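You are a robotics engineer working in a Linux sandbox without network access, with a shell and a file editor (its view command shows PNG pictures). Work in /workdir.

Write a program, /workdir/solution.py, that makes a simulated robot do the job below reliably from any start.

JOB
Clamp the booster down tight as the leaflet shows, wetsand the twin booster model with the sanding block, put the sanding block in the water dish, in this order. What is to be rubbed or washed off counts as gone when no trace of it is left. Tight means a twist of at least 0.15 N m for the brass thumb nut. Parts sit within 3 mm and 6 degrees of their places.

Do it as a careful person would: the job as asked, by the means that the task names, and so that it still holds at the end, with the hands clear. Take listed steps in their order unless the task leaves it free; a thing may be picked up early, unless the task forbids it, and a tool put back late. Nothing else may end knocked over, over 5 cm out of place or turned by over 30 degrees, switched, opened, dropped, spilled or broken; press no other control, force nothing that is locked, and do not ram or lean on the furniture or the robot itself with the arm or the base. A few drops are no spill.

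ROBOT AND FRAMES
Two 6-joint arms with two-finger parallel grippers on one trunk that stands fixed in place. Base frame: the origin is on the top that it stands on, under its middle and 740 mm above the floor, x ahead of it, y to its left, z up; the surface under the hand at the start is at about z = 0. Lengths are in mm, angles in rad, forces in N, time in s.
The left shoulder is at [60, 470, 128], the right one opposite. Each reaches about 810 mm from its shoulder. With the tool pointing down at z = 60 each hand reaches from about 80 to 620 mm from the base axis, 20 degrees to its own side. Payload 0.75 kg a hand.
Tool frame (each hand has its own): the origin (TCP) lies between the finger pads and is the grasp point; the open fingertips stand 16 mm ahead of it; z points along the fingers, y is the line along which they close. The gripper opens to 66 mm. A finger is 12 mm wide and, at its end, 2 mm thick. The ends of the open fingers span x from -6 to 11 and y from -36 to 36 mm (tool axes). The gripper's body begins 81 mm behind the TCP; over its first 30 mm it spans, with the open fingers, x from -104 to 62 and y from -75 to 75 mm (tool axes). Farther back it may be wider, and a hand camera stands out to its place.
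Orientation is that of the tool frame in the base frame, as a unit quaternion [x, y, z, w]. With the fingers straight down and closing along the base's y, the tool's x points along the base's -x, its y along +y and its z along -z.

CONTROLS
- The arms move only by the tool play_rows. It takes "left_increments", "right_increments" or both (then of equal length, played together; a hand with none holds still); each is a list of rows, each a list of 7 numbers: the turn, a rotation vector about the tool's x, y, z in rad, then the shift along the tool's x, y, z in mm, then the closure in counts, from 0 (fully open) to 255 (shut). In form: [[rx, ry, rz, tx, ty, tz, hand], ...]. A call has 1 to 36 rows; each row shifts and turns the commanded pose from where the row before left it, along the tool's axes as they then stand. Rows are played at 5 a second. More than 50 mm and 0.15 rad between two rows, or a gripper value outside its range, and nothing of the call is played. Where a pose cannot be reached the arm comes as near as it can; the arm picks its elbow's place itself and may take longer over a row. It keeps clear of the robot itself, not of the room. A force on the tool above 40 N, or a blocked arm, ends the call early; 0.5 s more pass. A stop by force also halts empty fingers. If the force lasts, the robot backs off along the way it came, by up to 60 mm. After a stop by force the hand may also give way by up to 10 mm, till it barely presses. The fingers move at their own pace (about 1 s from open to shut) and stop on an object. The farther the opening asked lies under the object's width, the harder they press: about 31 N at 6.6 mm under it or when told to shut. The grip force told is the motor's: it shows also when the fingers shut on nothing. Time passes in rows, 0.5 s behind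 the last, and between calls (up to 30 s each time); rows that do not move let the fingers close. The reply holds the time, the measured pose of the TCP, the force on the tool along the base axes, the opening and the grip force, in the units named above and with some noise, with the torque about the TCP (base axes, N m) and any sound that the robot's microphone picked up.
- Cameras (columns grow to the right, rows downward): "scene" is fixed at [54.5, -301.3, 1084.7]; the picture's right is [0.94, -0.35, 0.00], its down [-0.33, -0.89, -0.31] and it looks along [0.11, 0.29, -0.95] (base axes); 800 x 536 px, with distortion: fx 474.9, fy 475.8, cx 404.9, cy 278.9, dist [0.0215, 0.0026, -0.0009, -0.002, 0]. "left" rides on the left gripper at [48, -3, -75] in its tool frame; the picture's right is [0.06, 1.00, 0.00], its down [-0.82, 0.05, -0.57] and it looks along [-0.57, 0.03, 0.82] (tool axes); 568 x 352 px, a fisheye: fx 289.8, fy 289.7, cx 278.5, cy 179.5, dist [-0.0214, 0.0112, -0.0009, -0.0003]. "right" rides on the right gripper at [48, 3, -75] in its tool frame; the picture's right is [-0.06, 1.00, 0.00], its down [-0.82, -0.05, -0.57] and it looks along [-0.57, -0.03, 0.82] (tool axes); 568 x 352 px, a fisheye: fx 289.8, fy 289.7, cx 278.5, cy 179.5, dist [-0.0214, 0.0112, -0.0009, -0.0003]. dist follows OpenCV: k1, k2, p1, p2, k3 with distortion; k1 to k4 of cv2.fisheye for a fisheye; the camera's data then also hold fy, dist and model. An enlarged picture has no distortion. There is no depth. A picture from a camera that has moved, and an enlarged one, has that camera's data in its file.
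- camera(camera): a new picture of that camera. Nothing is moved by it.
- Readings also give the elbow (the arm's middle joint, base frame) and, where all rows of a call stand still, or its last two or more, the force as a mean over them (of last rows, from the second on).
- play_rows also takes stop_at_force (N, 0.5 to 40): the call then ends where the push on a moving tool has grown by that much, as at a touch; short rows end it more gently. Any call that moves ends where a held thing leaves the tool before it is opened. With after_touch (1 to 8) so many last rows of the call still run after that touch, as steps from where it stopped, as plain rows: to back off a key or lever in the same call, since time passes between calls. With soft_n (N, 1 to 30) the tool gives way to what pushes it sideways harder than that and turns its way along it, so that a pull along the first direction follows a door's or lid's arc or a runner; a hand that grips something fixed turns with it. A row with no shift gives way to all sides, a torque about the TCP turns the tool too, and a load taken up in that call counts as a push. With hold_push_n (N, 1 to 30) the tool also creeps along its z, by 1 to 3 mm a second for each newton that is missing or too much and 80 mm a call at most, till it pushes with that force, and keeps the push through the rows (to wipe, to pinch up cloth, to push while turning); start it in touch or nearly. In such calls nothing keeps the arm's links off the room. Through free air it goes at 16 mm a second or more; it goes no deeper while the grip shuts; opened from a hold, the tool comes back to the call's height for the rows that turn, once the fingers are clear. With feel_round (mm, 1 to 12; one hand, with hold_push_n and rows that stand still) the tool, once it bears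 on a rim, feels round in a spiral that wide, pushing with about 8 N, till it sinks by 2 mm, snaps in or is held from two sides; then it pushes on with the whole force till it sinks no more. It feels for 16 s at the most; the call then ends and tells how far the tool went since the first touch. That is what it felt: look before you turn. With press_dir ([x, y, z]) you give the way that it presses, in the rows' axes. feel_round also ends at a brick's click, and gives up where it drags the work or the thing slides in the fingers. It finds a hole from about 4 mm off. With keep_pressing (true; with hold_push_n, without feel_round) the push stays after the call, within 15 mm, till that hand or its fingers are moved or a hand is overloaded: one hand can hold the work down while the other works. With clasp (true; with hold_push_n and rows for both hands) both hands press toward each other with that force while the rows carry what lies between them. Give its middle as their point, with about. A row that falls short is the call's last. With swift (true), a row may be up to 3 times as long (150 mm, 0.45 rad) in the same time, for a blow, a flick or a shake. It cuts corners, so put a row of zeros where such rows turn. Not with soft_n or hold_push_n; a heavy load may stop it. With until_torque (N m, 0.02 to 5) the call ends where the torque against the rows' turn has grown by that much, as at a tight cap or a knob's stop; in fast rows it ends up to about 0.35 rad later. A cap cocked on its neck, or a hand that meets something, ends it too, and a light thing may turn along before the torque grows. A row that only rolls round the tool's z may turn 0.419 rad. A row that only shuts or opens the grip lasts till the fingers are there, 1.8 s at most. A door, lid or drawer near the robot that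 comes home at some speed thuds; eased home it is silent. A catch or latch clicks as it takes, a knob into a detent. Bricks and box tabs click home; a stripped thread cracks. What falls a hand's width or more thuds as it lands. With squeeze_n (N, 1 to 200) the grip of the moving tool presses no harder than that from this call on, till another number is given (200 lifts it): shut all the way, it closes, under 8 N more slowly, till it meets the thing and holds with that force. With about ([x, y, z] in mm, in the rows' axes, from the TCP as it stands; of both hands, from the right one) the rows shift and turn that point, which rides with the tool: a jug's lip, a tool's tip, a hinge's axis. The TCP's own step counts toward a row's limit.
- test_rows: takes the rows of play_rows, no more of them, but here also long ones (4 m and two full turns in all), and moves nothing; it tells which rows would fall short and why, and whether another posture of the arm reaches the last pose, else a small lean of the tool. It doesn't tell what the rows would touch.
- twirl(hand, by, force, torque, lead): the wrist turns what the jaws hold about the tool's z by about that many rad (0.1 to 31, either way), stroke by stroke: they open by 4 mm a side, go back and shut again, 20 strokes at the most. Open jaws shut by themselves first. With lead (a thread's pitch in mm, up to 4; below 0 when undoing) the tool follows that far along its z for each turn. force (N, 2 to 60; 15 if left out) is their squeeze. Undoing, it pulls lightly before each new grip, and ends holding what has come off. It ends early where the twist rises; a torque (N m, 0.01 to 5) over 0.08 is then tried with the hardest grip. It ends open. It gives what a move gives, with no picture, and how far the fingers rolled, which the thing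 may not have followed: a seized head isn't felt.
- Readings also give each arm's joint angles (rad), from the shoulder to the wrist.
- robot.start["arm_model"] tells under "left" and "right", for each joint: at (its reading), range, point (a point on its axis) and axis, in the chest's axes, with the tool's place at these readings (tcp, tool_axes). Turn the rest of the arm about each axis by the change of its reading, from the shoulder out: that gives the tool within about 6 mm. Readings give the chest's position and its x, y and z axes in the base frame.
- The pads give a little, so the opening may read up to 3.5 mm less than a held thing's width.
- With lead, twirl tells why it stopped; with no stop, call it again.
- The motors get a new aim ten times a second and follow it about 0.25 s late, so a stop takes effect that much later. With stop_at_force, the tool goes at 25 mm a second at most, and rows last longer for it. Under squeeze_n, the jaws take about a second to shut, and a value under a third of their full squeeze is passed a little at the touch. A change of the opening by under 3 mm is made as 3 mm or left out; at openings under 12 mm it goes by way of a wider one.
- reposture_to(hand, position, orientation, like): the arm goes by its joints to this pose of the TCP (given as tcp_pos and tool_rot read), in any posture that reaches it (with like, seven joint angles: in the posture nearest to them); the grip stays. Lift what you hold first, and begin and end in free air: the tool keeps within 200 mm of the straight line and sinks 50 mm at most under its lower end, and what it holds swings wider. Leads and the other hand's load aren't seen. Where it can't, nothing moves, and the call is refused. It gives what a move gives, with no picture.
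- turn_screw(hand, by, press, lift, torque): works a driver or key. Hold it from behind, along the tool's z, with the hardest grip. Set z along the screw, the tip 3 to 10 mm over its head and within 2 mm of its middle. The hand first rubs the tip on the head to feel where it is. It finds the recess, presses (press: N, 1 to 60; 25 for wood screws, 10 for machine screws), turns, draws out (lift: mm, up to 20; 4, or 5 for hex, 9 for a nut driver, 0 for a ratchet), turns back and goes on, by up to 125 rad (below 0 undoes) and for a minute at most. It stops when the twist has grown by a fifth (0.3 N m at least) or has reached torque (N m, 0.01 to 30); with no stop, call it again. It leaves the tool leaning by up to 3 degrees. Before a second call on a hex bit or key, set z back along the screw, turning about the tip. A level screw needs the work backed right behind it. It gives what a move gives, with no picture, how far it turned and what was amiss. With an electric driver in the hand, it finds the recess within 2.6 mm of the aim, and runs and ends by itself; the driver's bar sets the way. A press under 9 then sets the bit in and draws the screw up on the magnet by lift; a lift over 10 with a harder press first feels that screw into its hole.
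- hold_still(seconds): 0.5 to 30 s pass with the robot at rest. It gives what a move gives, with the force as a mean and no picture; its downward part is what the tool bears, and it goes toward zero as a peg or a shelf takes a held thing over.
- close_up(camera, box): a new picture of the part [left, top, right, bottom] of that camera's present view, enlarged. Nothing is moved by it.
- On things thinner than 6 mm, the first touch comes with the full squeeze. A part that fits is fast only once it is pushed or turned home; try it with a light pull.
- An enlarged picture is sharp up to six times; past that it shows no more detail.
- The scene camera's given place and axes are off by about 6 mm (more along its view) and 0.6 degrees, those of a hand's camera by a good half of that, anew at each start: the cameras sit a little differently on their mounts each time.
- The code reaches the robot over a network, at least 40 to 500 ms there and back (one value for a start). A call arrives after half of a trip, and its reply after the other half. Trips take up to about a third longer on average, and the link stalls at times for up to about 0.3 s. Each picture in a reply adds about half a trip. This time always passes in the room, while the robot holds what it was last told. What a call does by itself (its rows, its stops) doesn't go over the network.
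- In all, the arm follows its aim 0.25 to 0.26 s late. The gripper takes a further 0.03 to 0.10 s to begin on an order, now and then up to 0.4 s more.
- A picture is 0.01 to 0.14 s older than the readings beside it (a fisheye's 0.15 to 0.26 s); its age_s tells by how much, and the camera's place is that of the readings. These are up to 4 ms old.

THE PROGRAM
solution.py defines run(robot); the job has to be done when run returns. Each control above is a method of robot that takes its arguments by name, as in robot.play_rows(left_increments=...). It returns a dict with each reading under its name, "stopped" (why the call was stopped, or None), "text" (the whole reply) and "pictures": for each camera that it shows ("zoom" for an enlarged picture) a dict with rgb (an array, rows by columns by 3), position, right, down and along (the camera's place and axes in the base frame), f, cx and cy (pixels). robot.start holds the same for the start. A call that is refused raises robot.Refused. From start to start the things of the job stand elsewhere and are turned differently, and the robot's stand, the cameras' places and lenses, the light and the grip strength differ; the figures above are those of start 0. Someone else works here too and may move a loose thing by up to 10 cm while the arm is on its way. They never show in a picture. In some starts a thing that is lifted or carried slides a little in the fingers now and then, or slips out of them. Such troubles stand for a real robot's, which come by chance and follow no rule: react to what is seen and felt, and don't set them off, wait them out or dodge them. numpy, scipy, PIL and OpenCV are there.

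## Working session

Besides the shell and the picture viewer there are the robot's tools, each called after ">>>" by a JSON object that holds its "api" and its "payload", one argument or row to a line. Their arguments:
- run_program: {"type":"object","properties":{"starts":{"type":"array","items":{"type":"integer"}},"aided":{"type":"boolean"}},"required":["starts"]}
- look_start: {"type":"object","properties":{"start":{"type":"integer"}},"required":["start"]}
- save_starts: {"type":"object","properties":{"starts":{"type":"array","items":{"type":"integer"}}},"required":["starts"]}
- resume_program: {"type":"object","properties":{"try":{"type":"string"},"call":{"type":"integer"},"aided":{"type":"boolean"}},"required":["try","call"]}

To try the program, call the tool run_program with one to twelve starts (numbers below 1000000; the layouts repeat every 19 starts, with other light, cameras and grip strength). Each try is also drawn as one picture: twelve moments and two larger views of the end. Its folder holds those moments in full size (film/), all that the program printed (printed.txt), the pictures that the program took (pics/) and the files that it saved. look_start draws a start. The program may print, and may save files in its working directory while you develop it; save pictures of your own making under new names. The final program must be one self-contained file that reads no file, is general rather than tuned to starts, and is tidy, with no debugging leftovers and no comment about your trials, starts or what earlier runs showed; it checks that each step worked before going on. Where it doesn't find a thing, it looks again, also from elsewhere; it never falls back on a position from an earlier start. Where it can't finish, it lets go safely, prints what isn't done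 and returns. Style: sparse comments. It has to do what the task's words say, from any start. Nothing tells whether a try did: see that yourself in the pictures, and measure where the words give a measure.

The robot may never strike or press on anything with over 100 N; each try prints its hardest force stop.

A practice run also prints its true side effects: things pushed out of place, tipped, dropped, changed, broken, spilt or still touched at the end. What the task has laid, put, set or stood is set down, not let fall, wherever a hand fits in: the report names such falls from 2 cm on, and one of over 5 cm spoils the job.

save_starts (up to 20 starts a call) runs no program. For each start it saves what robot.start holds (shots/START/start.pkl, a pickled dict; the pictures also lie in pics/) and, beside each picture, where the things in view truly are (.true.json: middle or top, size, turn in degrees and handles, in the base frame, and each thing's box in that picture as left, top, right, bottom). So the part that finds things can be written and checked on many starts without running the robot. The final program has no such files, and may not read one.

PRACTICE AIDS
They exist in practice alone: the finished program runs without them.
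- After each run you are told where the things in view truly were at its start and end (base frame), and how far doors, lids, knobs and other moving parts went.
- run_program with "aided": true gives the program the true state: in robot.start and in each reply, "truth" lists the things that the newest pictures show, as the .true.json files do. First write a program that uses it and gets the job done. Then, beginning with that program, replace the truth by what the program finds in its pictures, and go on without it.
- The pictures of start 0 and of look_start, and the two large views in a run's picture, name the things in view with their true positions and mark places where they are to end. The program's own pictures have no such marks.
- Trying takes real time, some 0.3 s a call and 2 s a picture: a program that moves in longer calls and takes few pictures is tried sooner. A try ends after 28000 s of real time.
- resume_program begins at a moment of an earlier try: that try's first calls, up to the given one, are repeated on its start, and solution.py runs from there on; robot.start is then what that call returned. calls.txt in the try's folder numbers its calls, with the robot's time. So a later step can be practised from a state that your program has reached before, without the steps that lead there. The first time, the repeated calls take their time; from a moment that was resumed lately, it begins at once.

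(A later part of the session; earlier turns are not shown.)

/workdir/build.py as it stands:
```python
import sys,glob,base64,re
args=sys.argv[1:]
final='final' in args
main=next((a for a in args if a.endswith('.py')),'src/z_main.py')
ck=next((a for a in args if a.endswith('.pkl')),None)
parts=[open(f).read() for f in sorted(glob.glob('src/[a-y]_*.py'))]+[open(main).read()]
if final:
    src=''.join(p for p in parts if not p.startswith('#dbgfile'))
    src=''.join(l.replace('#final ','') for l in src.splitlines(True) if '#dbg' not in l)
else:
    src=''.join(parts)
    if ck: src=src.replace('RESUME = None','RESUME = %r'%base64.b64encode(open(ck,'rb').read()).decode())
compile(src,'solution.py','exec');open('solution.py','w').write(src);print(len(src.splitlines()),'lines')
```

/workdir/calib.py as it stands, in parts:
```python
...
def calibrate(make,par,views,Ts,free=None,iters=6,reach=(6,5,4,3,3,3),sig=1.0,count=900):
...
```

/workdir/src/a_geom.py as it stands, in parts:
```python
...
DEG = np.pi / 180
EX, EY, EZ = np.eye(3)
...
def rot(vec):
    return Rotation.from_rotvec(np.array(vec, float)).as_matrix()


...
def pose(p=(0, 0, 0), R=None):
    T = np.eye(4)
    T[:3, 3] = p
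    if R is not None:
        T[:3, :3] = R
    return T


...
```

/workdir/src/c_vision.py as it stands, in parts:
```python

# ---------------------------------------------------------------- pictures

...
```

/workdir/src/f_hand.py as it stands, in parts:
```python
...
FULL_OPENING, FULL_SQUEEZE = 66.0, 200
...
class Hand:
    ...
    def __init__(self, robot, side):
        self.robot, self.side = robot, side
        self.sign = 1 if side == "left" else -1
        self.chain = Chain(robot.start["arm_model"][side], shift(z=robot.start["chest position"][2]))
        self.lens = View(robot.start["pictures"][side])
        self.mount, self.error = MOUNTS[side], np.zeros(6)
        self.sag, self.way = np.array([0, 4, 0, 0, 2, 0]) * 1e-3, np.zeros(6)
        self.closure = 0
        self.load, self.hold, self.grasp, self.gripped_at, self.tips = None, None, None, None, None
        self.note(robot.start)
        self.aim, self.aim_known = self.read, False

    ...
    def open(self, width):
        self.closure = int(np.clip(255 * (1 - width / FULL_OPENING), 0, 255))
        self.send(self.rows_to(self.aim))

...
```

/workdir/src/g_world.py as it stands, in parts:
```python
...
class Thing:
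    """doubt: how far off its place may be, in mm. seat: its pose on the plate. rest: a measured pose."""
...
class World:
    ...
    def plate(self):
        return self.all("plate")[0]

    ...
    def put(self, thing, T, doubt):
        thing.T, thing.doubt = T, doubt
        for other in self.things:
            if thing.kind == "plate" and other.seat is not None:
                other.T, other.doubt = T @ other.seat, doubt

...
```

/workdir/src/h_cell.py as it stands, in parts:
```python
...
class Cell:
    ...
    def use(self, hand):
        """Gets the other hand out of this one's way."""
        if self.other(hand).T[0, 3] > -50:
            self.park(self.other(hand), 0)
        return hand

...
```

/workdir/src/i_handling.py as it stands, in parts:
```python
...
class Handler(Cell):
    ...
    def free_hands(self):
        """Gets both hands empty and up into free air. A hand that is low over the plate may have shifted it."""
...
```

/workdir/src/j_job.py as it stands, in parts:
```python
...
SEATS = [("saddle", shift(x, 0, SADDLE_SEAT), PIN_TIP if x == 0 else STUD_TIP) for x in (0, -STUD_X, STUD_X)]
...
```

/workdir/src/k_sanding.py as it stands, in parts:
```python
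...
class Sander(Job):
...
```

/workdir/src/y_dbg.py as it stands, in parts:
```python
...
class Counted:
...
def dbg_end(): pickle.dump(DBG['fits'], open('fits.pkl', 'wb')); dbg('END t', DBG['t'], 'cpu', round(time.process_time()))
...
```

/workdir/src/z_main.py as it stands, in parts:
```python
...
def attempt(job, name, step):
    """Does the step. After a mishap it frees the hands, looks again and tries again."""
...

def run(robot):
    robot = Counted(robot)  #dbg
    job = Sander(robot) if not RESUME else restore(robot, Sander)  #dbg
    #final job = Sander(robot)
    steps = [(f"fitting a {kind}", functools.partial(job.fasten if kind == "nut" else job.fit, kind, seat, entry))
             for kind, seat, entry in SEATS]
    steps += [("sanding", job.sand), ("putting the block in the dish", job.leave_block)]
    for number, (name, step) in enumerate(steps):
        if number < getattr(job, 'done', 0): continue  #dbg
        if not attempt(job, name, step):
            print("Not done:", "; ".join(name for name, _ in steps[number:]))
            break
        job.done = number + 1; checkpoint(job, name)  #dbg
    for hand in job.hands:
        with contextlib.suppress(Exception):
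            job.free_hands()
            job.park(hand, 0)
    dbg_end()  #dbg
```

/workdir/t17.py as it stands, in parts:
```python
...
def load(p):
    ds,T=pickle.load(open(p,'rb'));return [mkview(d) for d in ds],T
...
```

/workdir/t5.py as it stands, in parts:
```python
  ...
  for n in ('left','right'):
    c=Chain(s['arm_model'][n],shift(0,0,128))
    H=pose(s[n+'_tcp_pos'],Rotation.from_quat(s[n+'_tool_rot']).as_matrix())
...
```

```bash
cd /workdir && awk '$2>755 && $2<900' runs/055_start439/calls.txt | tr '\n' ';' | sed 's/ s play_rows/p/g; s/ s close_up/C/g' | cut -c1-1500; python - <<'EOF'
import pickle,base64,numpy as np
st=pickle.load(open('shots/439/start.pkl','rb'))
d={k:st[k] for k in ('arm_model','chest position')}
d['pictures']={k:{**p,'rgb':np.zeros((*p['rgb'].shape[:2],0))} for k,p in st['pictures'].items()}
main=open('src/z_main.py').read()
att=main[:main.index('def run(')]
open('exp61.py','w').write(att+f'''
def run(robot):
    robot = Counted(robot)
    robot.start = {{**robot.start, **pickle.loads(base64.b64decode({base64.b64encode(pickle.dumps(d)).decode()!r}))}}
    job = Sander(robot); w = job.world
    w.board = Thing('board', pose((310, 0, 0), rot(EZ * 90 * DEG)))
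    w.things = [Thing('plate', pose((260, 0, 8), rot(EZ * 90 * DEG)))]
    for kind, seat, _ in SEATS[:5]:
        t = Thing(kind, w.plate.T @ seat); t.seat = seat; w.things.append(t)
    job.free_hands()
    sightings = []
    for hand in job.hands[::-1]:
        hand.open(FULL_OPENING)
        job.calibrate(job.use(hand), sightings)
    w.plate.rest, job.calibrated = w.plate.T, True
    w.put(w.plate, w.plate.T, 3)
    job.done = 5
    attempt(job, 'bar', functools.partial(job.fit, *SEATS[5]))
    dbg_end()
''')
EOF
python build.py exp61.py
```

```text
390 755.1p;391 756.2p;392 756.5C;393 757.5C;394 760.4p;395 766.8p;396 768.0p;397 768.3C;398 769.4C;399 772.0p;400 775.9p;401 777.0p;402 777.3C;403 778.7C;404 782.9p;405 784.1p;406 786.5p;407 787.7p;408 787.9C;409 789.7p;410 790.9p;411 791.8p;412 793.0p;413 794.2p;414 798.0p;415 801.2p;416 802.4p;417 803.5p;418 806.5p;419 809.9p;420 811.1p;421 811.4C;422 811.8C;423 812.2C;424 812.6C;425 813.0C;426 813.4C;427 813.8C;428 814.2C;429 814.6C;430 819.6p;431 820.8p;432 821.8p;433 823.0p;434 824.0p;435 825.3p;436 828.5p;437 832.1p;438 833.3p;439 833.6C;440 835.4p;441 841.3p;442 842.5p;443 843.9p;444 845.1p;445 848.2p;446 850.4p;447 851.6p;448 851.9C;449 852.4C;450 852.8C;451 853.2C;452 853.6C;453 854.0C;454 854.4C;455 854.8C;456 855.2C;457 855.6C;458 856.0C;459 875.2p;460 877.8p;461 879.0p;462 880.1p;463 881.4p;464 884.1p;465 885.3p;466 885.6C;467 886.0C;468 886.4C;469 886.8C;470 887.2C;471 887.6C;472 888.1C;473 888.5C;474 888.9C;475 889.3C;
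2303 lines
```

>>> {"api": "resume_program", "payload": {
  "try": "055_start439",
  "call": 420
}}

```text
start 439: the program ran to its end; ended at 2995 s after 1209 calls; force stops 0; side effects: none; picture: runs/057_start439/film.png
truly, at the start (base frame, mm): cradle plate middle [260.0, 0.0, 52.0], turned -90.0 degrees; twin booster model middle [375.0, 250.0, 24.0], turned -90.0 degrees; blue saddle middle [135.0, 103.0, 16.0], turned 141.0 degrees; blue saddle middle [71.0, -88.0, 11.0], turned -15.0 degrees; blue saddle middle [137.0, 244.0, 16.0], turned -33.0 degrees; orange clamp bar middle [71.0, 233.0, 11.0], turned 0.0 degrees; orange clamp bar middle [233.0, 419.0, 7.0], turned 81.0 degrees; brass thumb nut middle [407.0, 19.0, 16.0], turned -140.0 degrees; brass thumb nut middle [357.0, -373.0, 16.0], turned 31.0 degrees; sanding block middle [126.0, -190.0, 16.0], turned 165.0 degrees; wet dish top [196.0, -303.0, 13.0], turned -177.0 degrees; sanding board middle [310.0, 0.0, 4.0], turned -90.0 degrees; cradle leaflet middle [586.0, -104.0, 133.0], turned -90.0 degrees; water dish middle [196.0, -303.0, 24.0], turned -177.0 degrees; folded blue t-shirt middle [337.0, 590.0, 31.0], turned -89.0 degrees; folded blue t-shirt middle [347.0, 594.0, 10.0], turned -91.0 degrees
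truly, at the end (base frame, mm): cradle plate middle [260.0, 0.0, 52.0], turned -90.0 degrees; twin booster model middle [260.0, -2.0, 53.0], turned 90.0 degrees; blue saddle middle [260.0, -1.0, 35.0], turned 90.0 degrees; blue saddle middle [261.0, -94.0, 35.0], turned 90.0 degrees; blue saddle middle [260.0, 94.0, 35.0], turned -90.0 degrees; orange clamp bar middle [260.0, -94.0, 70.0], turned -90.0 degrees; orange clamp bar middle [253.0, 153.0, 19.0], turned 89.0 degrees; brass thumb nut middle [407.0, 19.0, 16.0], turned -140.0 degrees; brass thumb nut middle [357.0, -373.0, 16.0], turned 31.0 degrees; sanding block middle [126.0, -190.0, 16.0], turned 165.0 degrees; wet dish top [196.0, -303.0, 13.0], turned -177.0 degrees; sanding board middle [310.0, 0.0, 4.0], turned -90.0 degrees; water dish middle [196.0, -303.0, 24.0], turned -177.0 degrees; cradle leaflet middle [586.0, -104.0, 133.0], turned -90.0 degrees; folded blue t-shirt middle [337.0, 590.0, 31.0], turned -89.0 degrees
bar: the bar is not where it was seen
bar: the bar is not in the fingers
bar: the bar is not in the fingers
bar: the bar is not in the fingers
bar: the bar is not in the fingers
bar: the bar is not in the fingers
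bar: the bar is not in the fingers
bar: the bar is not in the fingers
bar: the bar is not in the fingers
bar: the bar is not in the fingers
```

```bash
cd /workdir; grep -v "candidate\|settle" runs/057_start439/log.txt | cut -c1-230 | sed -n 18,90p
```

```text
[49] fit plate 0.49/0.57 [263.9  -2.2   7.3] ypr[89.9 -0.2  0.8] moved [-1.5 -0.7 -0.4]
[53] fit plate 0.57/0.32 [262.3  -1.    6. ] ypr[90.2 -0.9  1.6] moved [-3.2  0.4 -1.7]
[53] adjust [-0.7  0.  -0.2  0.4  0.1 -0.7] plate [265.3  -1.2   7.8] ypr[89.9 -0.1 -0.3] rms 1.79
[53] tips [[4.2, -2.6, 2.7], [4.2, -2.6, 2.7], [4.1, -2.6, 3.0], [4.1, -2.6, 3.1]]
[70] survey 0 [('plate', [265.0, -1.0, 51.0], 1.0), ('saddle', [265.0, -1.0, 32.0], 1.0), ('saddle', [265.0, -96.0, 32.0], 1.0), ('saddle', [265.0, 94.0, 32.0], 1.0), ('booster', [265.0, -1.0, 51.0], 1.0), ('bar', [265.0, -96.0, 6
[70] CHECKPOINT survey t 930.0 cpu 24
[70] via bar left 20 [240. 160.   8.] ypr[90.  0.  0.]
[76] fit bar 0.39/0.63 [254.8 152.8  13.7] ypr[ 88.8  -9.5 -13.9] moved [12.2 -1.3 -1.9]
[76] MISHAP bar Mishap('the bar is not where it was seen') 
[89] fit plate 0.72/0.42 [266.7  -1.2   8.1] ypr[89.8 -0.2 -1.2] moved [ 1.4 -0.1  0.3]
[106] survey 1 [('plate', [266.0, -1.0, 51.0], 1.0), ('saddle', [266.0, -1.0, 33.0], 1.0), ('saddle', [266.0, -96.0, 32.0], 1.0), ('saddle', [267.0, 94.0, 33.0], 1.0), ('booster', [266.0, -1.0, 51.0], 1.0), ('bar', [265.0, -96.0, 
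[123] survey 2 [('plate', [266.0, -1.0, 51.0], 1.0), ('saddle', [266.0, -1.0, 33.0], 1.0), ('saddle', [266.0, -96.0, 32.0], 1.0), ('saddle', [267.0, 94.0, 33.0], 1.0), ('booster', [266.0, -1.0, 51.0], 1.0), ('bar', [265.0, -96.0, 
[138] survey 3 [('plate', [266.0, -1.0, 51.0], 1.0), ('saddle', [266.0, -1.0, 33.0], 1.0), ('saddle', [266.0, -96.0, 32.0], 1.0), ('saddle', [267.0, 94.0, 33.0], 1.0), ('booster', [266.0, -1.0, 51.0], 1.0), ('bar', [265.0, -96.0, 
[155] survey 3 [('plate', [266.0, -1.0, 51.0], 1.0), ('saddle', [266.0, -1.0, 33.0], 1.0), ('saddle', [266.0, -96.0, 32.0], 1.0), ('saddle', [267.0, 94.0, 33.0], 1.0), ('booster', [266.0, -1.0, 51.0], 1.0), ('bar', [265.0, -96.0, 
[166] survey 4 [('plate', [266.0, -1.0, 51.0], 1.0), ('saddle', [266.0, -1.0, 33.0], 1.0), ('saddle', [266.0, -96.0, 32.0], 1.0), ('saddle', [267.0, 94.0, 33.0], 1.0), ('booster', [266.0, -1.0, 51.0], 1.0), ('bar', [265.0, -96.0, 
[179] survey 5 [('plate', [266.0, -1.0, 51.0], 1.0), ('saddle', [266.0, -1.0, 33.0], 1.0), ('saddle', [266.0, -96.0, 32.0], 1.0), ('saddle', [267.0, 94.0, 33.0], 1.0), ('booster', [266.0, -1.0, 51.0], 1.0), ('bar', [265.0, -96.0, 
[190] survey 6 [('plate', [266.0, -1.0, 51.0], 1.0), ('saddle', [266.0, -1.0, 33.0], 1.0), ('saddle', [266.0, -96.0, 32.0], 1.0), ('saddle', [267.0, 94.0, 33.0], 1.0), ('booster', [266.0, -1.0, 51.0], 1.0), ('bar', [265.0, -96.0, 
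[201] survey 7 [('plate', [266.0, -1.0, 51.0], 1.0), ('saddle', [266.0, -1.0, 33.0], 1.0), ('saddle', [266.0, -96.0, 32.0], 1.0), ('saddle', [267.0, 94.0, 33.0], 1.0), ('booster', [266.0, -1.0, 51.0], 1.0), ('bar', [265.0, -96.0, 
[216] survey 7 [('plate', [266.0, -1.0, 51.0], 1.0), ('saddle', [266.0, -1.0, 33.0], 1.0), ('saddle', [266.0, -96.0, 32.0], 1.0), ('saddle', [267.0, 94.0, 33.0], 1.0), ('booster', [266.0, -1.0, 51.0], 1.0), ('bar', [265.0, -96.0, 
[231] survey 7 [('plate', [266.0, -1.0, 51.0], 1.0), ('saddle', [266.0, -1.0, 33.0], 1.0), ('saddle', [266.0, -96.0, 32.0], 1.0), ('saddle', [267.0, 94.0, 33.0], 1.0), ('booster', [266.0, -1.0, 51.0], 1.0), ('bar', [265.0, -96.0, 
[241] survey 8 [('plate', [266.0, -1.0, 51.0], 1.0), ('saddle', [266.0, -1.0, 33.0], 1.0), ('saddle', [266.0, -96.0, 32.0], 1.0), ('saddle', [267.0, 94.0, 33.0], 1.0), ('booster', [266.0, -1.0, 51.0], 1.0), ('bar', [265.0, -96.0, 
[248] survey 9 [('plate', [266.0, -1.0, 51.0], 1.0), ('saddle', [266.0, -1.0, 33.0], 1.0), ('saddle', [266.0, -96.0, 32.0], 1.0), ('saddle', [267.0, 94.0, 33.0], 1.0), ('booster', [266.0, -1.0, 51.0], 1.0), ('bar', [265.0, -96.0, 
[248] meeting bar left 10 32 [  0.  -36.5  17.6] 17.0 [ 320 -120  185] 0 [[1.0, 0.5, 1.4, 1.4, 0.6, -1.7], [0.5, -0.1, 2.1, 1.4, 1.0, -1.9], [0.9, 0.2, 1.7, 1.5, 0.7, -1.7], [0.2, -0.2, 2.2, 1.3, 1.3, -1.8]]
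[253] fit bar 0.74/1.00 [258.4 152.7  28.1] ypr[-90.8  -0.2 179.7] moved [ 2.4 -3.3 -1.3]
[253] draw clear bar left 0 [ 6.9 39.4  0. ] [258.  152.6  30. ] ypr[ -90.8    0.  -180. ]
[258] fit bar 0.73/0.61 [252.6 152.7  -3.2] ypr[89.2  0.3  2. ] moved [ -5.3   0.1 -33.2]
[258] direct bar left 10 7.8869766047309575
[263] fit bar 0.72/0.64 [256.2 152.   -2.4] ypr[89.2  1.6 -2.6] moved [  0.   -0.7 -10.4]
[265] fit bar 0.66/0.58 [255.9 154.1  -3.4] ypr[89.4 -3.8 -2.8] moved [  1.6   1.8 -11.4]
[270] l {'stop_at_force': 12} at [258.8 152.5  38.8] f [1.5, -0.8, 1.9] gap 29.9 
[271] l {'squeeze_n': 200} at [258.3 153.1  36.8] f [-1.1, 1.6, 0.5] gap 0.0 
[271] shut 0.0 26.4 [-0.   0.1 -1. ]
[273] MISHAP bar Mishap('the bar is not in the fingers') 
[295] survey 1 [('plate', [266.0, -1.0, 51.0], 1.0), ('saddle', [266.0, -1.0, 33.0], 1.0), ('saddle', [266.0, -96.0, 32.0], 1.0), ('saddle', [267.0, 94.0, 33.0], 1.0), ('booster', [266.0, -1.0, 51.0], 1.0), ('bar', [265.0, -96.0, 
[312] survey 2 [('plate', [266.0, -1.0, 51.0], 1.0), ('saddle', [266.0, -1.0, 33.0], 1.0), ('saddle', [266.0, -96.0, 32.0], 1.0), ('saddle', [267.0, 94.0, 33.0], 1.0), ('booster', [266.0, -1.0, 51.0], 1.0), ('bar', [265.0, -96.0, 
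[324] survey 3 [('plate', [266.0, -1.0, 51.0], 1.0), ('saddle', [266.0, -1.0, 33.0], 1.0), ('saddle', [266.0, -96.0, 32.0], 1.0), ('saddle', [267.0, 94.0, 33.0], 1.0), ('booster', [266.0, -1.0, 51.0], 1.0), ('bar', [265.0, -96.0, 
[341] survey 3 [('plate', [266.0, -1.0, 51.0], 1.0), ('saddle', [266.0, -1.0, 33.0], 1.0), ('saddle', [266.0, -96.0, 32.0], 1.0), ('saddle', [267.0, 94.0, 33.0], 1.0), ('booster', [266.0, -1.0, 51.0], 1.0), ('bar', [265.0, -96.0, 
[354] survey 3 [('plate', [266.0, -1.0, 51.0], 1.0), ('saddle', [266.0, -1.0, 33.0], 1.0), ('saddle', [266.0, -96.0, 32.0], 1.0), ('saddle', [267.0, 94.0, 33.0], 1.0), ('booster', [266.0, -1.0, 51.0], 1.0), ('bar', [265.0, -96.0, 
[354] direct bar left 0 6.169664779592887
[359] fit bar 0.71/0.96 [258.5 152.8  29. ] ypr[ -90.8    0.1 -179.5] moved [-7.5  0.7 18.2]
[359] draw clear bar left 0 [ 6.9 39.4  0. ] [259.  152.8  30. ] ypr[ -90.8    0.  -180. ]
[362] fit bar 0.79/0.61 [258.8 152.7  -2.4] ypr[89.2 -0.2  0.3] moved [ -0.3  -0.1 -32.4]
[362] direct bar left 0 6.108200892474915
[367] fit bar 0.83/0.67 [257.9 152.1  -3.6] ypr[89.2  1.9  0.6] moved [ -3.6  -0.5 -11.6]
[367] direct bar left 10 8.098369523163457
[370] fit bar 0.70/0.64 [256.6 151.9  -2.3] ypr[89.2  1.8 -3.6] moved [  1.1  -0.4 -10.3]
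[372] fit bar 0.74/1.00 [258.4 152.6  28.2] ypr[-90.8  -0.3 180. ] moved [ 4.2  0.4 20.2]
[372] draw clear bar left 0 [ 6.9 39.4  0. ] [258.  152.5  30. ] ypr[ -90.8    0.  -180. ]
[377] fit bar 0.72/0.61 [252.3 152.7  -3. ] ypr[89.2  0.4  2.1] moved [ -5.7   0.2 -33. ]
[377] direct bar left 10 7.922088519722587
[382] fit bar 0.82/0.64 [257.5 151.8  -2. ] ypr[89.2  2.  -0.4] moved [  1.6  -0.9 -10. ]
[384] fit bar 0.81/0.64 [257.5 151.7  -2.7] ypr[89.2  2.6 -0.3] moved [  1.6  -0.5 -10.7]
[387] l {'stop_at_force': 12} at [260.7 153.   39.5] f [0.2, -1.1, 2.8] gap 29.5 
[390] l {'squeeze_n': 200} at [260.2 154.3  36.8] f [-0.3, -0.1, 1.6] gap 0.0 
[390] shut 0.0 25.9 [-0.4  2.1 -0.9]
[392] MISHAP bar Mishap('the bar is not in the fingers') 
[405] fit plate 0.73/0.42 [266.8  -1.5   8.2] ypr[89.8 -0.2 -1.2] moved [ 0.  -0.2  0.1]
[420] survey 2 [('plate', [266.0, -2.0, 51.0], 1.0), ('saddle', [266.0, -2.0, 33.0], 1.0), ('saddle', [266.0, -97.0, 32.0], 1.0), ('saddle', [267.0, 93.0, 33.0], 1.0), ('booster', [266.0, -1.0, 52.0], 1.0), ('bar', [265.0, -97.0, 
[437] survey 2 [('plate', [266.0, -2.0, 51.0], 1.0), ('saddle', [266.0, -2.0, 33.0], 1.0), ('saddle', [266.0, -97.0, 32.0], 1.0), ('saddle', [267.0, 93.0, 33.0], 1.0), ('booster', [266.0, -1.0, 52.0], 1.0), ('bar', [265.0, -97.0, 
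[450] survey 3 [('plate', [266.0, -2.0, 51.0], 1.0), ('saddle', [266.0, -2.0, 33.0], 1.0), ('saddle', [266.0, -97.0, 32.0], 1.0), ('saddle', [267.0, 93.0, 33.0], 1.0), ('booster', [266.0, -1.0, 52.0], 1.0), ('bar', [265.0, -97.0, 
[463] survey 4 [('plate', [266.0, -2.0, 51.0], 1.0), ('saddle', [266.0, -2.0, 33.0], 1.0), ('saddle', [266.0, -97.0, 32.0], 1.0), ('saddle', [267.0, 93.0, 33.0], 1.0), ('booster', [266.0, -1.0, 52.0], 1.0), ('bar', [265.0, -97.0, 
[474] survey 5 [('plate', [266.0, -2.0, 51.0], 1.0), ('saddle', [266.0, -2.0, 33.0], 1.0), ('saddle', [266.0, -97.0, 32.0], 1.0), ('saddle', [267.0, 93.0, 33.0], 1.0), ('booster', [266.0, -1.0, 52.0], 1.0), ('bar', [265.0, -97.0, 
[485] survey 5 [('plate', [266.0, -2.0, 51.0], 1.0), ('saddle', [266.0, -2.0, 33.0], 1.0), ('saddle', [266.0, -97.0, 32.0], 1.0), ('saddle', [267.0, 93.0, 33.0], 1.0), ('booster', [266.0, -1.0, 52.0], 1.0), ('bar', [265.0, -97.0, 
[485] direct bar left 0 6.055907035462647
[493] fit bar 0.73/0.96 [258.5 152.7  29. ] ypr[ -90.9   -0.2 -179.6] moved [-7.9  0.8 18.1]
[493] draw clear bar left 0 [ 6.9 39.4  0. ] [259.1 152.6  30. ] ypr[-90.9   0.  180. ]
[496] fit bar 0.67/0.62 [253.6 153.5  -1.3] ypr[89.2 -2.2 -0.2] moved [ -5.5   0.9 -31.3]
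[496] direct bar left 10 7.6739686051023135
[501] fit bar 0.83/0.64 [257.6 151.9  -2.8] ypr[89.2  2.4 -0.3] moved [  1.3  -1.1 -10.8]
[503] fit bar 0.80/0.58 [257.6 153.8  -2.8] ypr[89.2 -3.  -0.2] moved [  1.7   1.4 -10.8]
[506] l {'stop_at_force': 12} at [260.6 153.3  40.8] f [-0.1, -0.4, 1.9] gap 29.5 
[508] l {'squeeze_n': 200} at [260.  154.   37.6] f [0.0, 0.1, 2.8] gap 0.0 
[508] shut 0.0 26.3 [-0.6  0.8 -0.1]
```

```bash
cd /workdir && cat sf.py; cat src/d_search.py; cat src/c_vision.py
```

```text
from dev import *
run=sys.argv[1];F=fits_of(run);ims=[]
for c in map(int,sys.argv[2:]):
    fs=[f for f in F if f['call']==c];im=None
    for i,f in enumerate(fs):
        v=fitview(run,f)
        if im is None: im=v.rgb.copy()
        P,t,w=edge_points(v,SHAPES[f['kind']],f['T'],700)
        for x,y in np.round(v.pixels(apply(f['T'],P))).astype(int): im[y,x]=[(255,0,0),(0,255,0),(255,0,255)][i%3]
        cv2.putText(im,f"{c} {f['kind']} {f['score']:.2f}",(4,14+14*i),0,.45,(255,0,0),1)
    ims.append(im)
sheet(ims,'v/m.png',min(3,len(ims)))


def edge_maps(rgb, gains, zoom):
    """How clear an edge of each of eight directions lies at or next to each pixel of the resized picture."""
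    small = cv2.resize(rgb, None, fx=zoom, fy=zoom, interpolation=cv2.INTER_AREA if zoom < 1 else cv2.INTER_LINEAR)
    tone = tones(cv2.GaussianBlur(small.astype(np.float32), (0, 0), 0.7)) * gains
    gx, gy = (cv2.Sobel(tone, cv2.CV_32F, *d, ksize=3, scale=0.25) for d in ((1, 0), (0, 1)))
    xx, xy, yy = (gx * gx).sum(2), (gx * gy).sum(2), (gy * gy).sum(2)
    angles = np.arange(8, dtype=np.float32) * np.pi / 8
    steps = [np.sqrt(np.abs(c * c * xx + 2 * c * s * xy + s * s * yy)) for c, s in zip(np.cos(angles), np.sin(angles))]
    maps = []
    for k in range(8):
        strength = np.maximum(steps[k] - steps[k - 4] - 0.012, 0) ** 2
        maps.append(cv2.GaussianBlur(strength / (strength + 0.07 ** 2), (0, 0), 0.6))
    return np.pad(maps, ((0, 0), (1, 1), (1, 1)))


def edge_ways(across):
    return np.round(np.arctan2(across[:, 1], across[:, 0]) * 8 / np.pi).astype(int) % 8


def sweep(view, shape, starts, mm, keep=4):
    """The best matches among level shifts of the poses in starts, by up to mm."""
    step = max(1.3, mm / 24)
    zoom = min(1.5 / (step * view.scale(starts[0][:3, 3])), 1.0)
    line = np.arange(-(mm // step), mm // step + 1) * step
    shifts = np.stack(np.meshgrid(line, line, 0.0), -1).reshape(-1, 3)
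    corners = shifts[[0, len(line) - 1, -len(line), -1], None]
    span = view.pixels(np.vstack([apply(T, shape.points) for T in starts]) + corners).reshape(-1, 2)
    low = np.clip(span.min(0) - 12, 0, view.size - 24).astype(int)
    high = np.clip(span.max(0) + 12, low + 24, view.size).astype(int)
    maps = edge_maps(view.rgb[low[1]:high[1], low[0]:high[0]], shape.gains, zoom)
    found, count = [], enough(view, shape, starts[0], 150)
    for T in starts:
        P, tangent, weight = edge_points(view, shape, T, count)
        if len(P) < 12:
            continue
        way = edge_ways(edge_frames(view, T, P, tangent)[2])
        uv = np.round((view.pixels(apply(T, P) + shifts[:, None]) - low + 0.5) * zoom + 0.5).astype(int)
        uv = np.clip(uv, 0, np.array(maps.shape[:0:-1]) - 1)
        score = (maps[way, uv[..., 1], uv[..., 0]] @ weight / weight.sum()).reshape(len(line), -1)
        peaks = np.flatnonzero(score == ndimage.maximum_filter(score, 5))
        found += [(score.flat[i], moved(T, shifts[i])) for i in peaks[np.argsort(-score.flat[peaks])[:keep]]]
    return [T for _, T in sorted(found, key=lambda item: -item[0])[:keep]]


def turned(T, degrees, step=3.0):
    """T turned about the vertical in steps, by up to so many degrees either way."""
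    count = int(np.ceil(degrees / step))
    return [nudged(T, np.r_[0, 0, 0, 0, 0, k * step * DEG]) for k in sorted(range(-count, count + 1), key=abs)]


def best_fit(view, shape, starts, prior, anchor=None, shakes=4):
    """The best edge fit from the starts, and from poses scattered round the leader."""
    px = view.scale(starts[0][:3, 3])
    reaches = [int(np.clip(mm * px, least, 22)) for mm, least in ((4, 6), (2, 4), (1, 3), (0.6, 3))]
    fits = [(fit_edges(view, shape, T, prior, reaches, anchor), T) for T in starts]
    best, start = max(fits, key=lambda item: item[0].score)
    noise = np.random.default_rng(0)
    spread = np.minimum(np.sqrt(np.diag(np.linalg.inv(prior))), [1.5, 1.5, 2.5, 0.06, 0.06, 0.03])
    for _ in range(shakes):
        fit = fit_edges(view, shape, nudged(best.T, noise.normal(0, spread)), prior, reaches[1:],
                        start if anchor is None else anchor)
        best = max(best, fit, key=lambda item: item.score)
    return best


def overhead(views, low=(0, -590), high=(600, 510), px=1.5):
    """Pictures taken from one place, joined as if the camera had looked straight down on the top."""
    eye = views[0].T[:3, 3]
    xs, ys = np.arange(low[0] + 1.5 / px, high[0], 4 / px), np.arange(high[1] - 1.5 / px, low[1], -4 / px)
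    ground = np.stack([*np.meshgrid(xs, ys), np.zeros((len(ys), len(xs)))], -1)
    rgb, depth = np.zeros((4 * len(ys), 4 * len(xs), 3), np.uint8), np.zeros((4 * len(ys), 4 * len(xs)), np.float32)
    for view in views:
        uv = cv2.resize(view.pixels(ground).astype(np.float32), None, fx=4, fy=4)
        margin = np.minimum(uv, view.size.astype(np.float32) - 1 - uv).min(-1)
        rgb[margin > depth] = sample(view.rgb, uv)[margin > depth]
        depth = np.maximum(depth, margin)
    rgb[depth == 0] = rgb[depth > 0].mean(0)
    return View(dict(rgb=rgb, position=eye, right=EX, down=-EY, along=-EZ, f=px * eye[2],
                     cx=(eye[0] - low[0]) * px, cy=(high[1] - eye[1]) * px))


def mosaic(lens, close_up):
    """What a camera sees of the top, joined from enlarged parts of its view."""
    grid = np.stack(np.meshgrid(np.arange(20, 561, 20), np.arange(-540, 461, 20), 10.0), -1).reshape(-1, 3)
    grid = grid[lens.inside(lens.pixels(grid)) & ~lens.hidden(grid)]
    uv, tile = lens.pixels(grid), lens.size * lens.scale(grid.mean(0)) / 1.7
    corner = (uv.min(0) + uv.max(0) - np.ceil(np.ptp(uv, axis=0) / tile) * tile) / 2
    return overhead([close_up(corner + cell * tile - 4, corner + (cell + 1) * tile + 4)
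                     for cell in np.unique((uv - corner) // tile, axis=0)])


def scan(view, shape, starts, step, bonus, keep):
    """The best matches anywhere in an overhead view, among level shifts of the poses in starts."""
    zoom = view.T[2, 3] / (view.f[0] * step)
    maps, border = edge_maps(view.rgb, shape.gains, zoom)[:, 1:-1, 1:-1], int(norm(shape.hi - shape.lo) / step) + 20
    rows, columns = maps.shape[1:]
    maps = np.pad(maps, ((0, 0), (border, border), (border, border)))
    cell = int(view.T[2, 3] * (0.1 + 0.03 * step) / step)
    score, choice = np.zeros((rows, columns), np.float32), np.zeros((rows, columns), int)

    def place(row, column):
        return view.under((np.array([column, row]) + 0.5) / zoom - 0.5, 0.0)

    for r, c in itertools.product(range(0, rows, cell), range(0, columns, cell)):
        best, chosen = score[r:r + cell, c:c + cell], choice[r:r + cell, c:c + cell]
        h, w = best.shape
        windows = np.lib.stride_tricks.sliding_window_view(maps, (h, w), (1, 2))
        for i, start in enumerate(starts):
            T = moved(start, place(r + h // 2, c + w // 2))
            P, tangent, weight = edge_points(view, shape, T, 100, cut=False)
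            uv, _, across = edge_frames(view, T, P, tangent)
            u, v = np.round((uv + 0.5) * zoom - 0.5).astype(int).T + border - [[w // 2], [h // 2]]
            seen = windows[edge_ways(across), v.clip(0, windows.shape[1] - 1), u.clip(0, windows.shape[2] - 1)]
            ways = (tangent[:, :2].T ** 2 * weight).astype(np.float32)
            here = np.sqrt(np.tensordot(ways / ways.sum(1, keepdims=True), seen, 1).prod(0))
            chosen[here > best], best[here > best] = i, here[here > best]
    score += cv2.resize(bonus, (columns, rows))
    peaks = np.argwhere(score == ndimage.maximum_filter(score, int(min(shape.hi - shape.lo) / step) * 2 + 1))
    return [moved(starts[choice[r, c]], place(r, c)) for r, c in sorted(peaks, key=lambda p: -score[p[0], p[1]])[:keep]]


# ---------------------------------------------------------------- pictures

class View:
    """One picture with its camera. T is the camera's pose in the base frame."""

    def __init__(self, pic):
        u, _, vt = np.linalg.svd(np.column_stack([pic["right"], pic["down"], pic["along"]]))
        self.T = pose(pic["position"], u @ vt)
        self.rgb = np.asarray(pic["rgb"])
        self.size = np.array(self.rgb.shape[1::-1])
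        self.f = np.array([pic["f"], pic.get("fy", pic["f"])], float)
        self.c = np.array([pic["cx"], pic["cy"]], float)
        self.model, self.dist = pic.get("model"), pic.get("dist")
        self.blockers = []

    def pixels(self, P):
        """Pixels of points given in the base frame."""
        C = (np.asarray(P, float) - self.T[:3, 3]) @ self.T[:3, :3]
        xy = C[..., :2] / np.maximum(C[..., 2:], 1e-3)
        if self.model == "fisheye":
            r = np.maximum(norm(xy), 1e-9)[..., None]
            a = np.arctan(r)
            xy = xy * a * np.polyval([*self.dist[::-1], 1], a * a) / r
        elif self.model:
            k1, k2, p1, p2, k3 = self.dist
            x, y = xy[..., 0], xy[..., 1]
            r2 = x * x + y * y
            k = np.polyval([k3, k2, k1, 1], r2)
            xy = np.stack([x * k + 2 * p1 * x * y + p2 * (r2 + 2 * x * x),
                           y * k + 2 * p2 * x * y + p1 * (r2 + 2 * y * y)], -1)
        return xy * self.f + self.c

    def under(self, uv, z):
        """The points at height z that the pixels show, in a picture without distortion."""
        rays = np.concatenate([(uv - self.c) / self.f, np.ones_like(uv[..., :1])], -1) @ self.T[:3, :3].T
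        return self.T[:3, 3] + rays * (z - self.T[2, 3]) / rays[..., 2:]

    def inside(self, uv, margin=2):
        return ((uv >= margin) & (uv <= self.size - 1 - margin)).all(-1)

    def scale(self, p):
        """Pixels per mm near the point p."""
        return self.f[0] / max((p - self.T[:3, 3]) @ self.T[:3, 2], 20.0)

    def hidden(self, P):
        out = np.zeros(len(P), bool)
        for shape, T, grow in self.blockers:
            out |= shape.hides(apply(inv(T), P), apply(inv(T), self.T[:3, 3]), grow)
        return out

    def smooth(self):
        return cv2.GaussianBlur(self.rgb.astype(np.float32), (0, 0), 0.7)


def enlarged(robot, camera, low, high):
    box = np.clip([low, high], 0, np.shape(robot.start["pictures"][camera]["rgb"])[1::-1])
    return View(robot.close_up(camera=camera, box=box.astype(int).ravel().tolist())["pictures"]["zoom"])


def tones(rgb):
    """Log brightness and two log colour ratios: a shadow changes little but the first."""
    return np.log(rgb + 28) @ np.array([[1 / 3, 1.6, 0], [1 / 3, -1.6, 1.2], [1 / 3, 0, -1.2]], np.float32)


def sample(image, uv):
    uv = uv.astype(np.float32)
    return cv2.remap(image, uv[..., 0], uv[..., 1], cv2.INTER_LINEAR, borderMode=cv2.BORDER_REPLICATE)


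def edge_points(view, shape, T, count=420, cut=True):
    """Evenly spread visible edge points (shape frame), their tangents and weights."""
    eye = apply(inv(T), view.T[:3, 3])
    a, b, weight = shape.seen_edges(eye)
    span = norm(np.cross(b - a, unit((a + b) / 2 - eye))) / norm((a + b) / 2 - eye) * weight
    total = np.r_[0, np.cumsum(span)]
    at = (np.arange(count) + 0.5) / count * total[-1]
    i = np.clip(np.searchsorted(total, at) - 1, 0, len(a) - 1)
    P = a[i] + (b - a)[i] * ((at - total[i]) / np.maximum(span[i], 1e-12))[:, None]
    world, keep = apply(T, P), ~shape.hides(P, eye)
    if cut:
        keep &= view.inside(view.pixels(world), 3) & ((world - view.T[:3, 3]) @ view.T[:3, 2] > 15) & ~view.hidden(world)
    return P[keep], unit(b - a)[i][keep], np.minimum(weight[i][keep], 1.0)


def enough(view, shape, T, count):
    """How many edge points to ask for, so that about count of them are in sight."""
    return int(count / np.clip(len(edge_points(view, shape, T, 100)[0]) / 80, 0.2, 1))


def edge_frames(view, T, P, tangent):
    uv = view.pixels(apply(T, P))
    along = unit(view.pixels(apply(T, P + 0.1 * tangent)) - uv)
    return uv, along, along[:, ::-1] * [1, -1]


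def edge_peaks(view, uv, along, across, reach, gains, keep=4):
    """The clearest picture edges across each model edge: signed distances (px) and clarity (0 to 1)."""
    s = np.arange(-reach - 2, reach + 3, dtype=float)
    grid = uv[:, None] + s[None, :, None] * across[:, None]
    lines = [sample(view.smooth, grid + k * along[:, None]) for k in (-1.5, 0, 1.5)]
    mean = sum(lines) / 3
    step, tone = norm(mean[:, 2:] - mean[:, :-2]), tones(mean)
    before, here, after = step[:, :-2], step[:, 1:-1], step[:, 2:]
    contrast = norm((tone[:, 3:-1] - tone[:, 1:-3]) * gains)
    sideways = norm((tones(lines[2]) - tones(lines[0]))[:, 2:-2] * gains)
    strength = np.maximum(contrast - 0.7 * sideways - 0.012, 0) * ((here >= before) & (here > after))
    fine = 0.5 * (before - after) / np.minimum(before - 2 * here + after, -1e-9)
    place = s[2:-2] + np.clip(fine, -0.5, 0.5)
    best = np.argsort(-strength, axis=1)[:, :keep]
    strength = np.take_along_axis(strength, best, 1)
    return np.take_along_axis(place, best, 1), strength ** 2 / (strength ** 2 + 0.07 ** 2)


def pixel_rates(view, T, P, across):
    """How far each edge point moves across its edge (px) per unit of a nudge of T."""
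    world = apply(T, P)
    uv = view.pixels(world)
    rates = np.stack([((view.pixels(world + 0.05 * e) - uv) * across).sum(1) / 0.05 for e in np.eye(3)], 1)
    return np.c_[rates, np.cross(world - T[:3, 3], rates)]


class Fit:
    """A pose, the share of its edges found (in all, and in the worst direction) and in sight, and its information."""

    def __init__(self, T, score=0.0, worst=0.0, sight=0.0, info=None):
        self.T, self.score, self.worst, self.sight, self.info = T, score, worst, sight, info


def fit_edges(view, shape, T, prior, reaches=(16, 8, 4, 3), anchor=None, count=420):
    """Refines the pose T on the picture's edges. prior: 6 x 6 information of the offset from the anchor."""
    anchor = T if anchor is None else anchor
    count = enough(view, shape, T, count)
    for reach in reaches:
        P, tangent, weight = edge_points(view, shape, T, count)
        if len(P) < 12:
            return Fit(T)
        uv, along, across = edge_frames(view, T, P, tangent)
        place, clarity = edge_peaks(view, uv, along, across, reach, shape.gains, 4 if reach < 10 else 6)
        J, x, start = pixel_rates(view, T, P, across), np.zeros(6), offset(T, anchor)
        for sigma in np.geomspace(reach * 0.55, max(reach * 0.16, 0.6), 7):
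            miss = place - (J @ x)[:, None]
            like = clarity * np.exp(-0.5 * (miss / sigma) ** 2)
            share = like / (like.sum(1, keepdims=True) + 0.15) * weight[:, None] * 0.2 / sigma ** 2
            H = (J * share.sum(1)[:, None]).T @ J + prior
            x = x + np.linalg.solve(H, J.T @ (share * miss).sum(1) - prior @ (start + x))
        T = nudged(T, x)
    miss = place - (J @ x)[:, None]
    hit = (clarity * np.exp(-0.5 * (miss / 1.0) ** 2)).max(1)
    ways = np.arange(12) * np.pi / 12
    facing = (across @ [np.cos(ways), np.sin(ways)]) ** 4 * weight[:, None] + 1e-6
    return Fit(T, hit @ weight / weight.sum(), (hit @ facing / facing.sum(0)).min(), len(P) / count, H)


def belief(mm, degrees, axes=np.eye(3)):
    """Information matrix from standard deviations along the given axes."""
    sigma = np.r_[np.broadcast_to(mm, 3), np.broadcast_to(degrees, 3) * DEG]
    both = np.kron(np.eye(2), axes)
    return both @ np.diag(sigma ** -2.0) @ both.T
```

```bash
cd /workdir && python sf.py 057_start439 76 253 258 263 367 372 && python -c "
from PIL import Image; print(Image.open('/workdir/v/m.png').size)"; grep "candidate bar" runs/057_start439/log.txt | awk '{print}' | grep -E "\[ *2[4-7][0-9]\.[0-9]* +1[45][0-9]" | head -24
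```

```text
[70]   candidate bar [245.  155.5   6.4] ypr[ 89.3  -9.7 -10.3] 0.74 0.56 0.67 0.61
[70]   candidate bar [275.4 154.9   4.9] ypr[88.5 -9.2  6.2] 0.45 0.36 0.67 0.54
[106]   candidate bar [245.  155.5   6.4] ypr[ 89.3  -9.6 -10.3] 0.74 0.56 0.67 0.61
[106]   candidate bar [269.8 155.2   2.7] ypr[88.7 -8.7  3.3] 0.46 0.22 0.68 0.49
[123]   candidate bar [245.  155.5   6.3] ypr[ 89.3  -9.7 -10.3] 0.73 0.56 0.67 0.61
[123]   candidate bar [269.8 155.2   2.6] ypr[88.7 -8.7  3.3] 0.46 0.21 0.68 0.49
[138]   candidate bar [258.4 151.8  23.5] ypr[ -90.1   -0.2 -179.5] 0.78 0.75 0.9 0.5
[166]   candidate bar [261.9 148.1   0.3] ypr[89.7  8.7  1.5] 0.55 0.51 0.75 0.52
[179]   candidate bar [258.3 155.8  28.7] ypr[ -90.3    0.4 -180. ] 0.52 0.43 0.9 0.57
[190]   candidate bar [256.5 151.6  25. ] ypr[ -90.1   -2.  -179.7] 0.51 0.44 0.9 0.69
[241]   candidate bar [254.  153.2   4.7] ypr[89.4  0.9  0.1] 0.6 0.4 0.67 0.47
[248]   candidate bar [272.5 151.1  15.2] ypr[89.1 -3.4 -6.1] 0.51 0.48 0.58 0.53
[295]   candidate bar [245.  155.5   6.4] ypr[ 89.3  -9.7 -10.3] 0.74 0.56 0.67 0.61
[295]   candidate bar [269.7 155.3   2.7] ypr[88.7 -8.8  3.4] 0.46 0.21 0.68 0.49
[312]   candidate bar [244.9 155.5   6.4] ypr[ 89.3  -9.7 -10.3] 0.73 0.56 0.67 0.61
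[312]   candidate bar [275.4 155.    4.6] ypr[88.5 -9.3  6.4] 0.44 0.34 0.67 0.54
[324]   candidate bar [258.  152.5  23.9] ypr[ -90.3   -0.9 -179.7] 0.75 0.74 0.9 0.52
[354]   candidate bar [259.4 153.3  -2.4] ypr[89.3 -3.5  4.6] 0.66 0.62 0.67 0.51
[420]   candidate bar [258.3 151.8  23.4] ypr[ -90.1   -0.6 -179.5] 0.76 0.73 0.9 0.53
[450]   candidate bar [259.9 153.   -2.2] ypr[89.2 -3.   4.8] 0.65 0.61 0.67 0.51
[530]   candidate bar [258.4 152.3  23.9] ypr[ -90.3   -0.5 -179.8] 0.77 0.74 0.9 0.51
[560]   candidate bar [258.8 153.3  -3.7] ypr[89.1 -3.3  6. ] 0.66 0.62 0.67 0.51
[608]   candidate bar [245.  155.5   6.4] ypr[ 89.3  -9.6 -10.3] 0.74 0.56 0.67 0.61
[608]   candidate bar [275.7 155.    4.3] ypr[88.5 -9.2  5.7] 0.45 0.35 0.67 0.54Traceback (most recent call last):
  File "/workdir/sf.py", line 6, in <module>
    v=fitview(run,f)
  File "/workdir/dev.py", line 66, in fitview
    v=View(loadpic(zoomfile(run,f['call'])));v.T=f['cam'];v.tool=f['tool']
                   ~~~~~~~~^^^^^^^^^^^^^^^
  File "/workdir/dev.py", line 64, in zoomfile
    return dict(zip(calls[::-1],files[::-1]))[call]
           ~~~~~~~~~~~~~~~~~~~~~~~~~~~~~~~~~~^^^^^^
KeyError: 76
```

View /workdir/v/m.png

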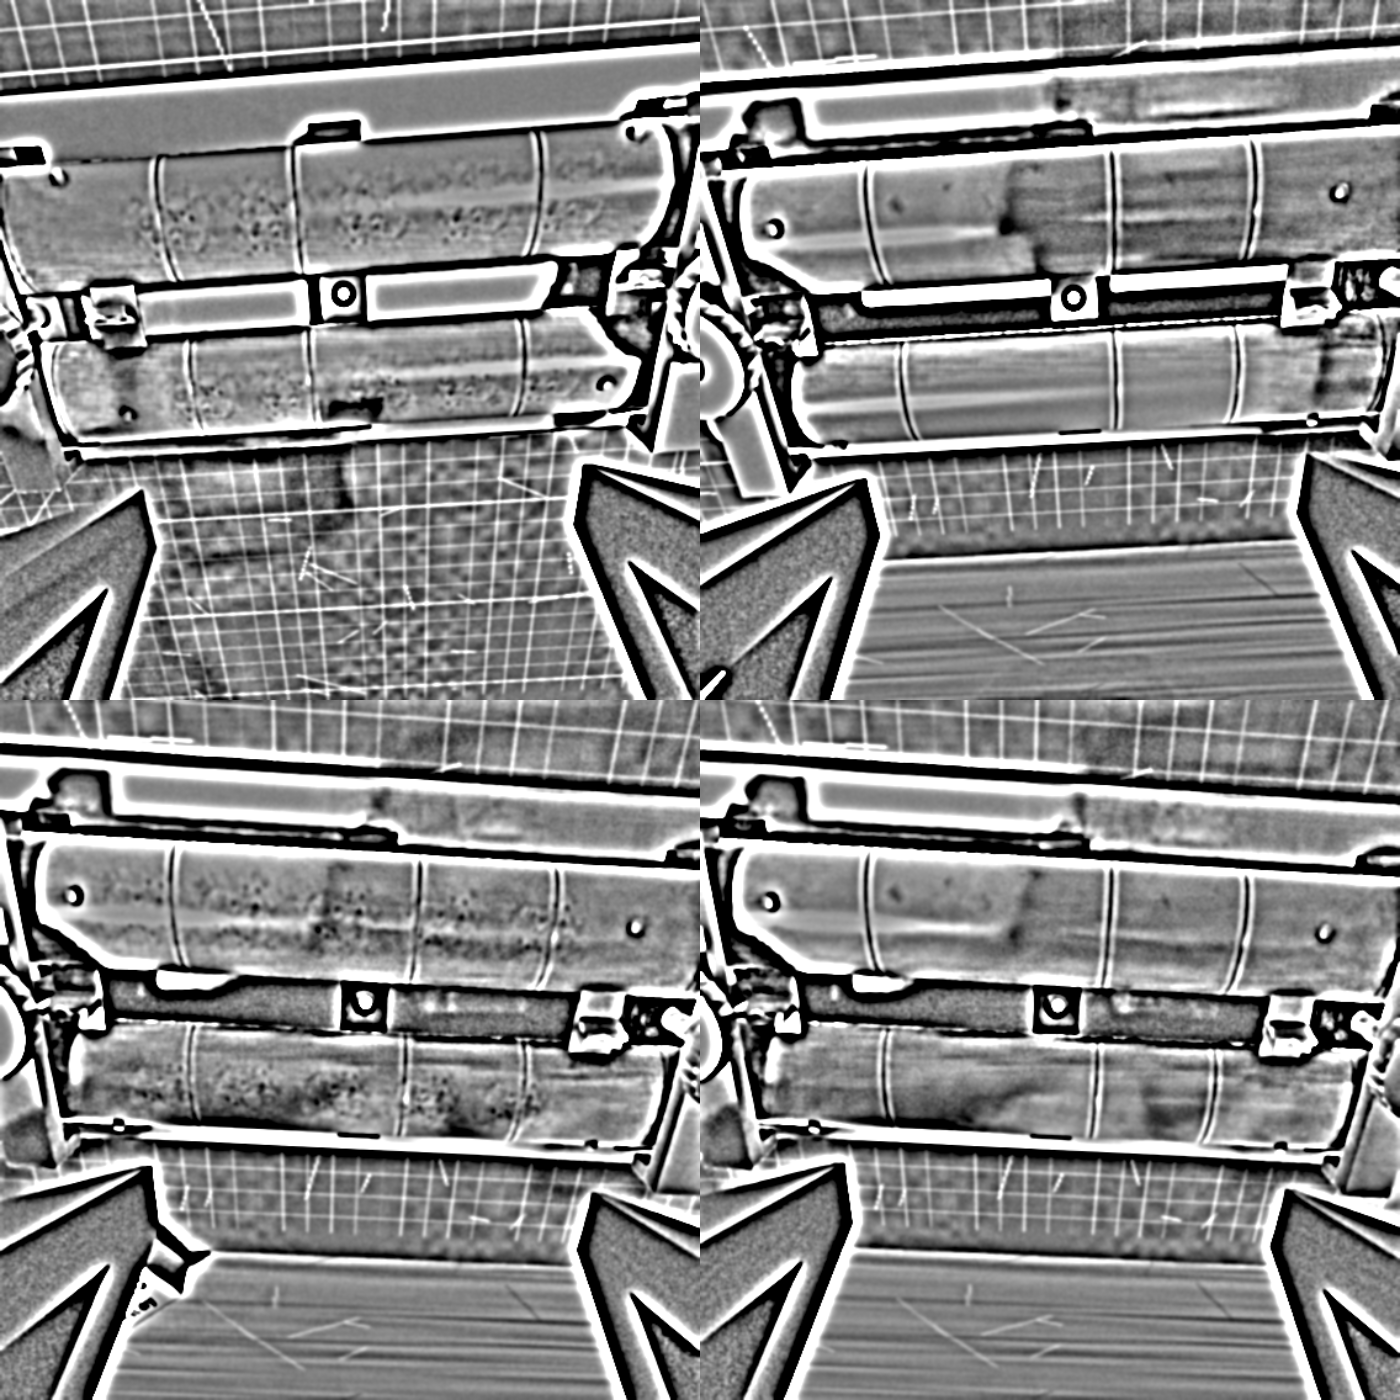

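```bash
cd /workdir && sed -i "s/return dict(zip(calls\[::-1\],files\[::-1\]))\[call\]/return dict(zip(calls[::-1],files[::-1]))[call+int(os.environ.get('OFF',0))]/" dev.py && OFF=420 python sf.py 057_start439 76 253 258 263 367 372 && cp v/m.png v/bar439.png
```

```text
(no output)
```

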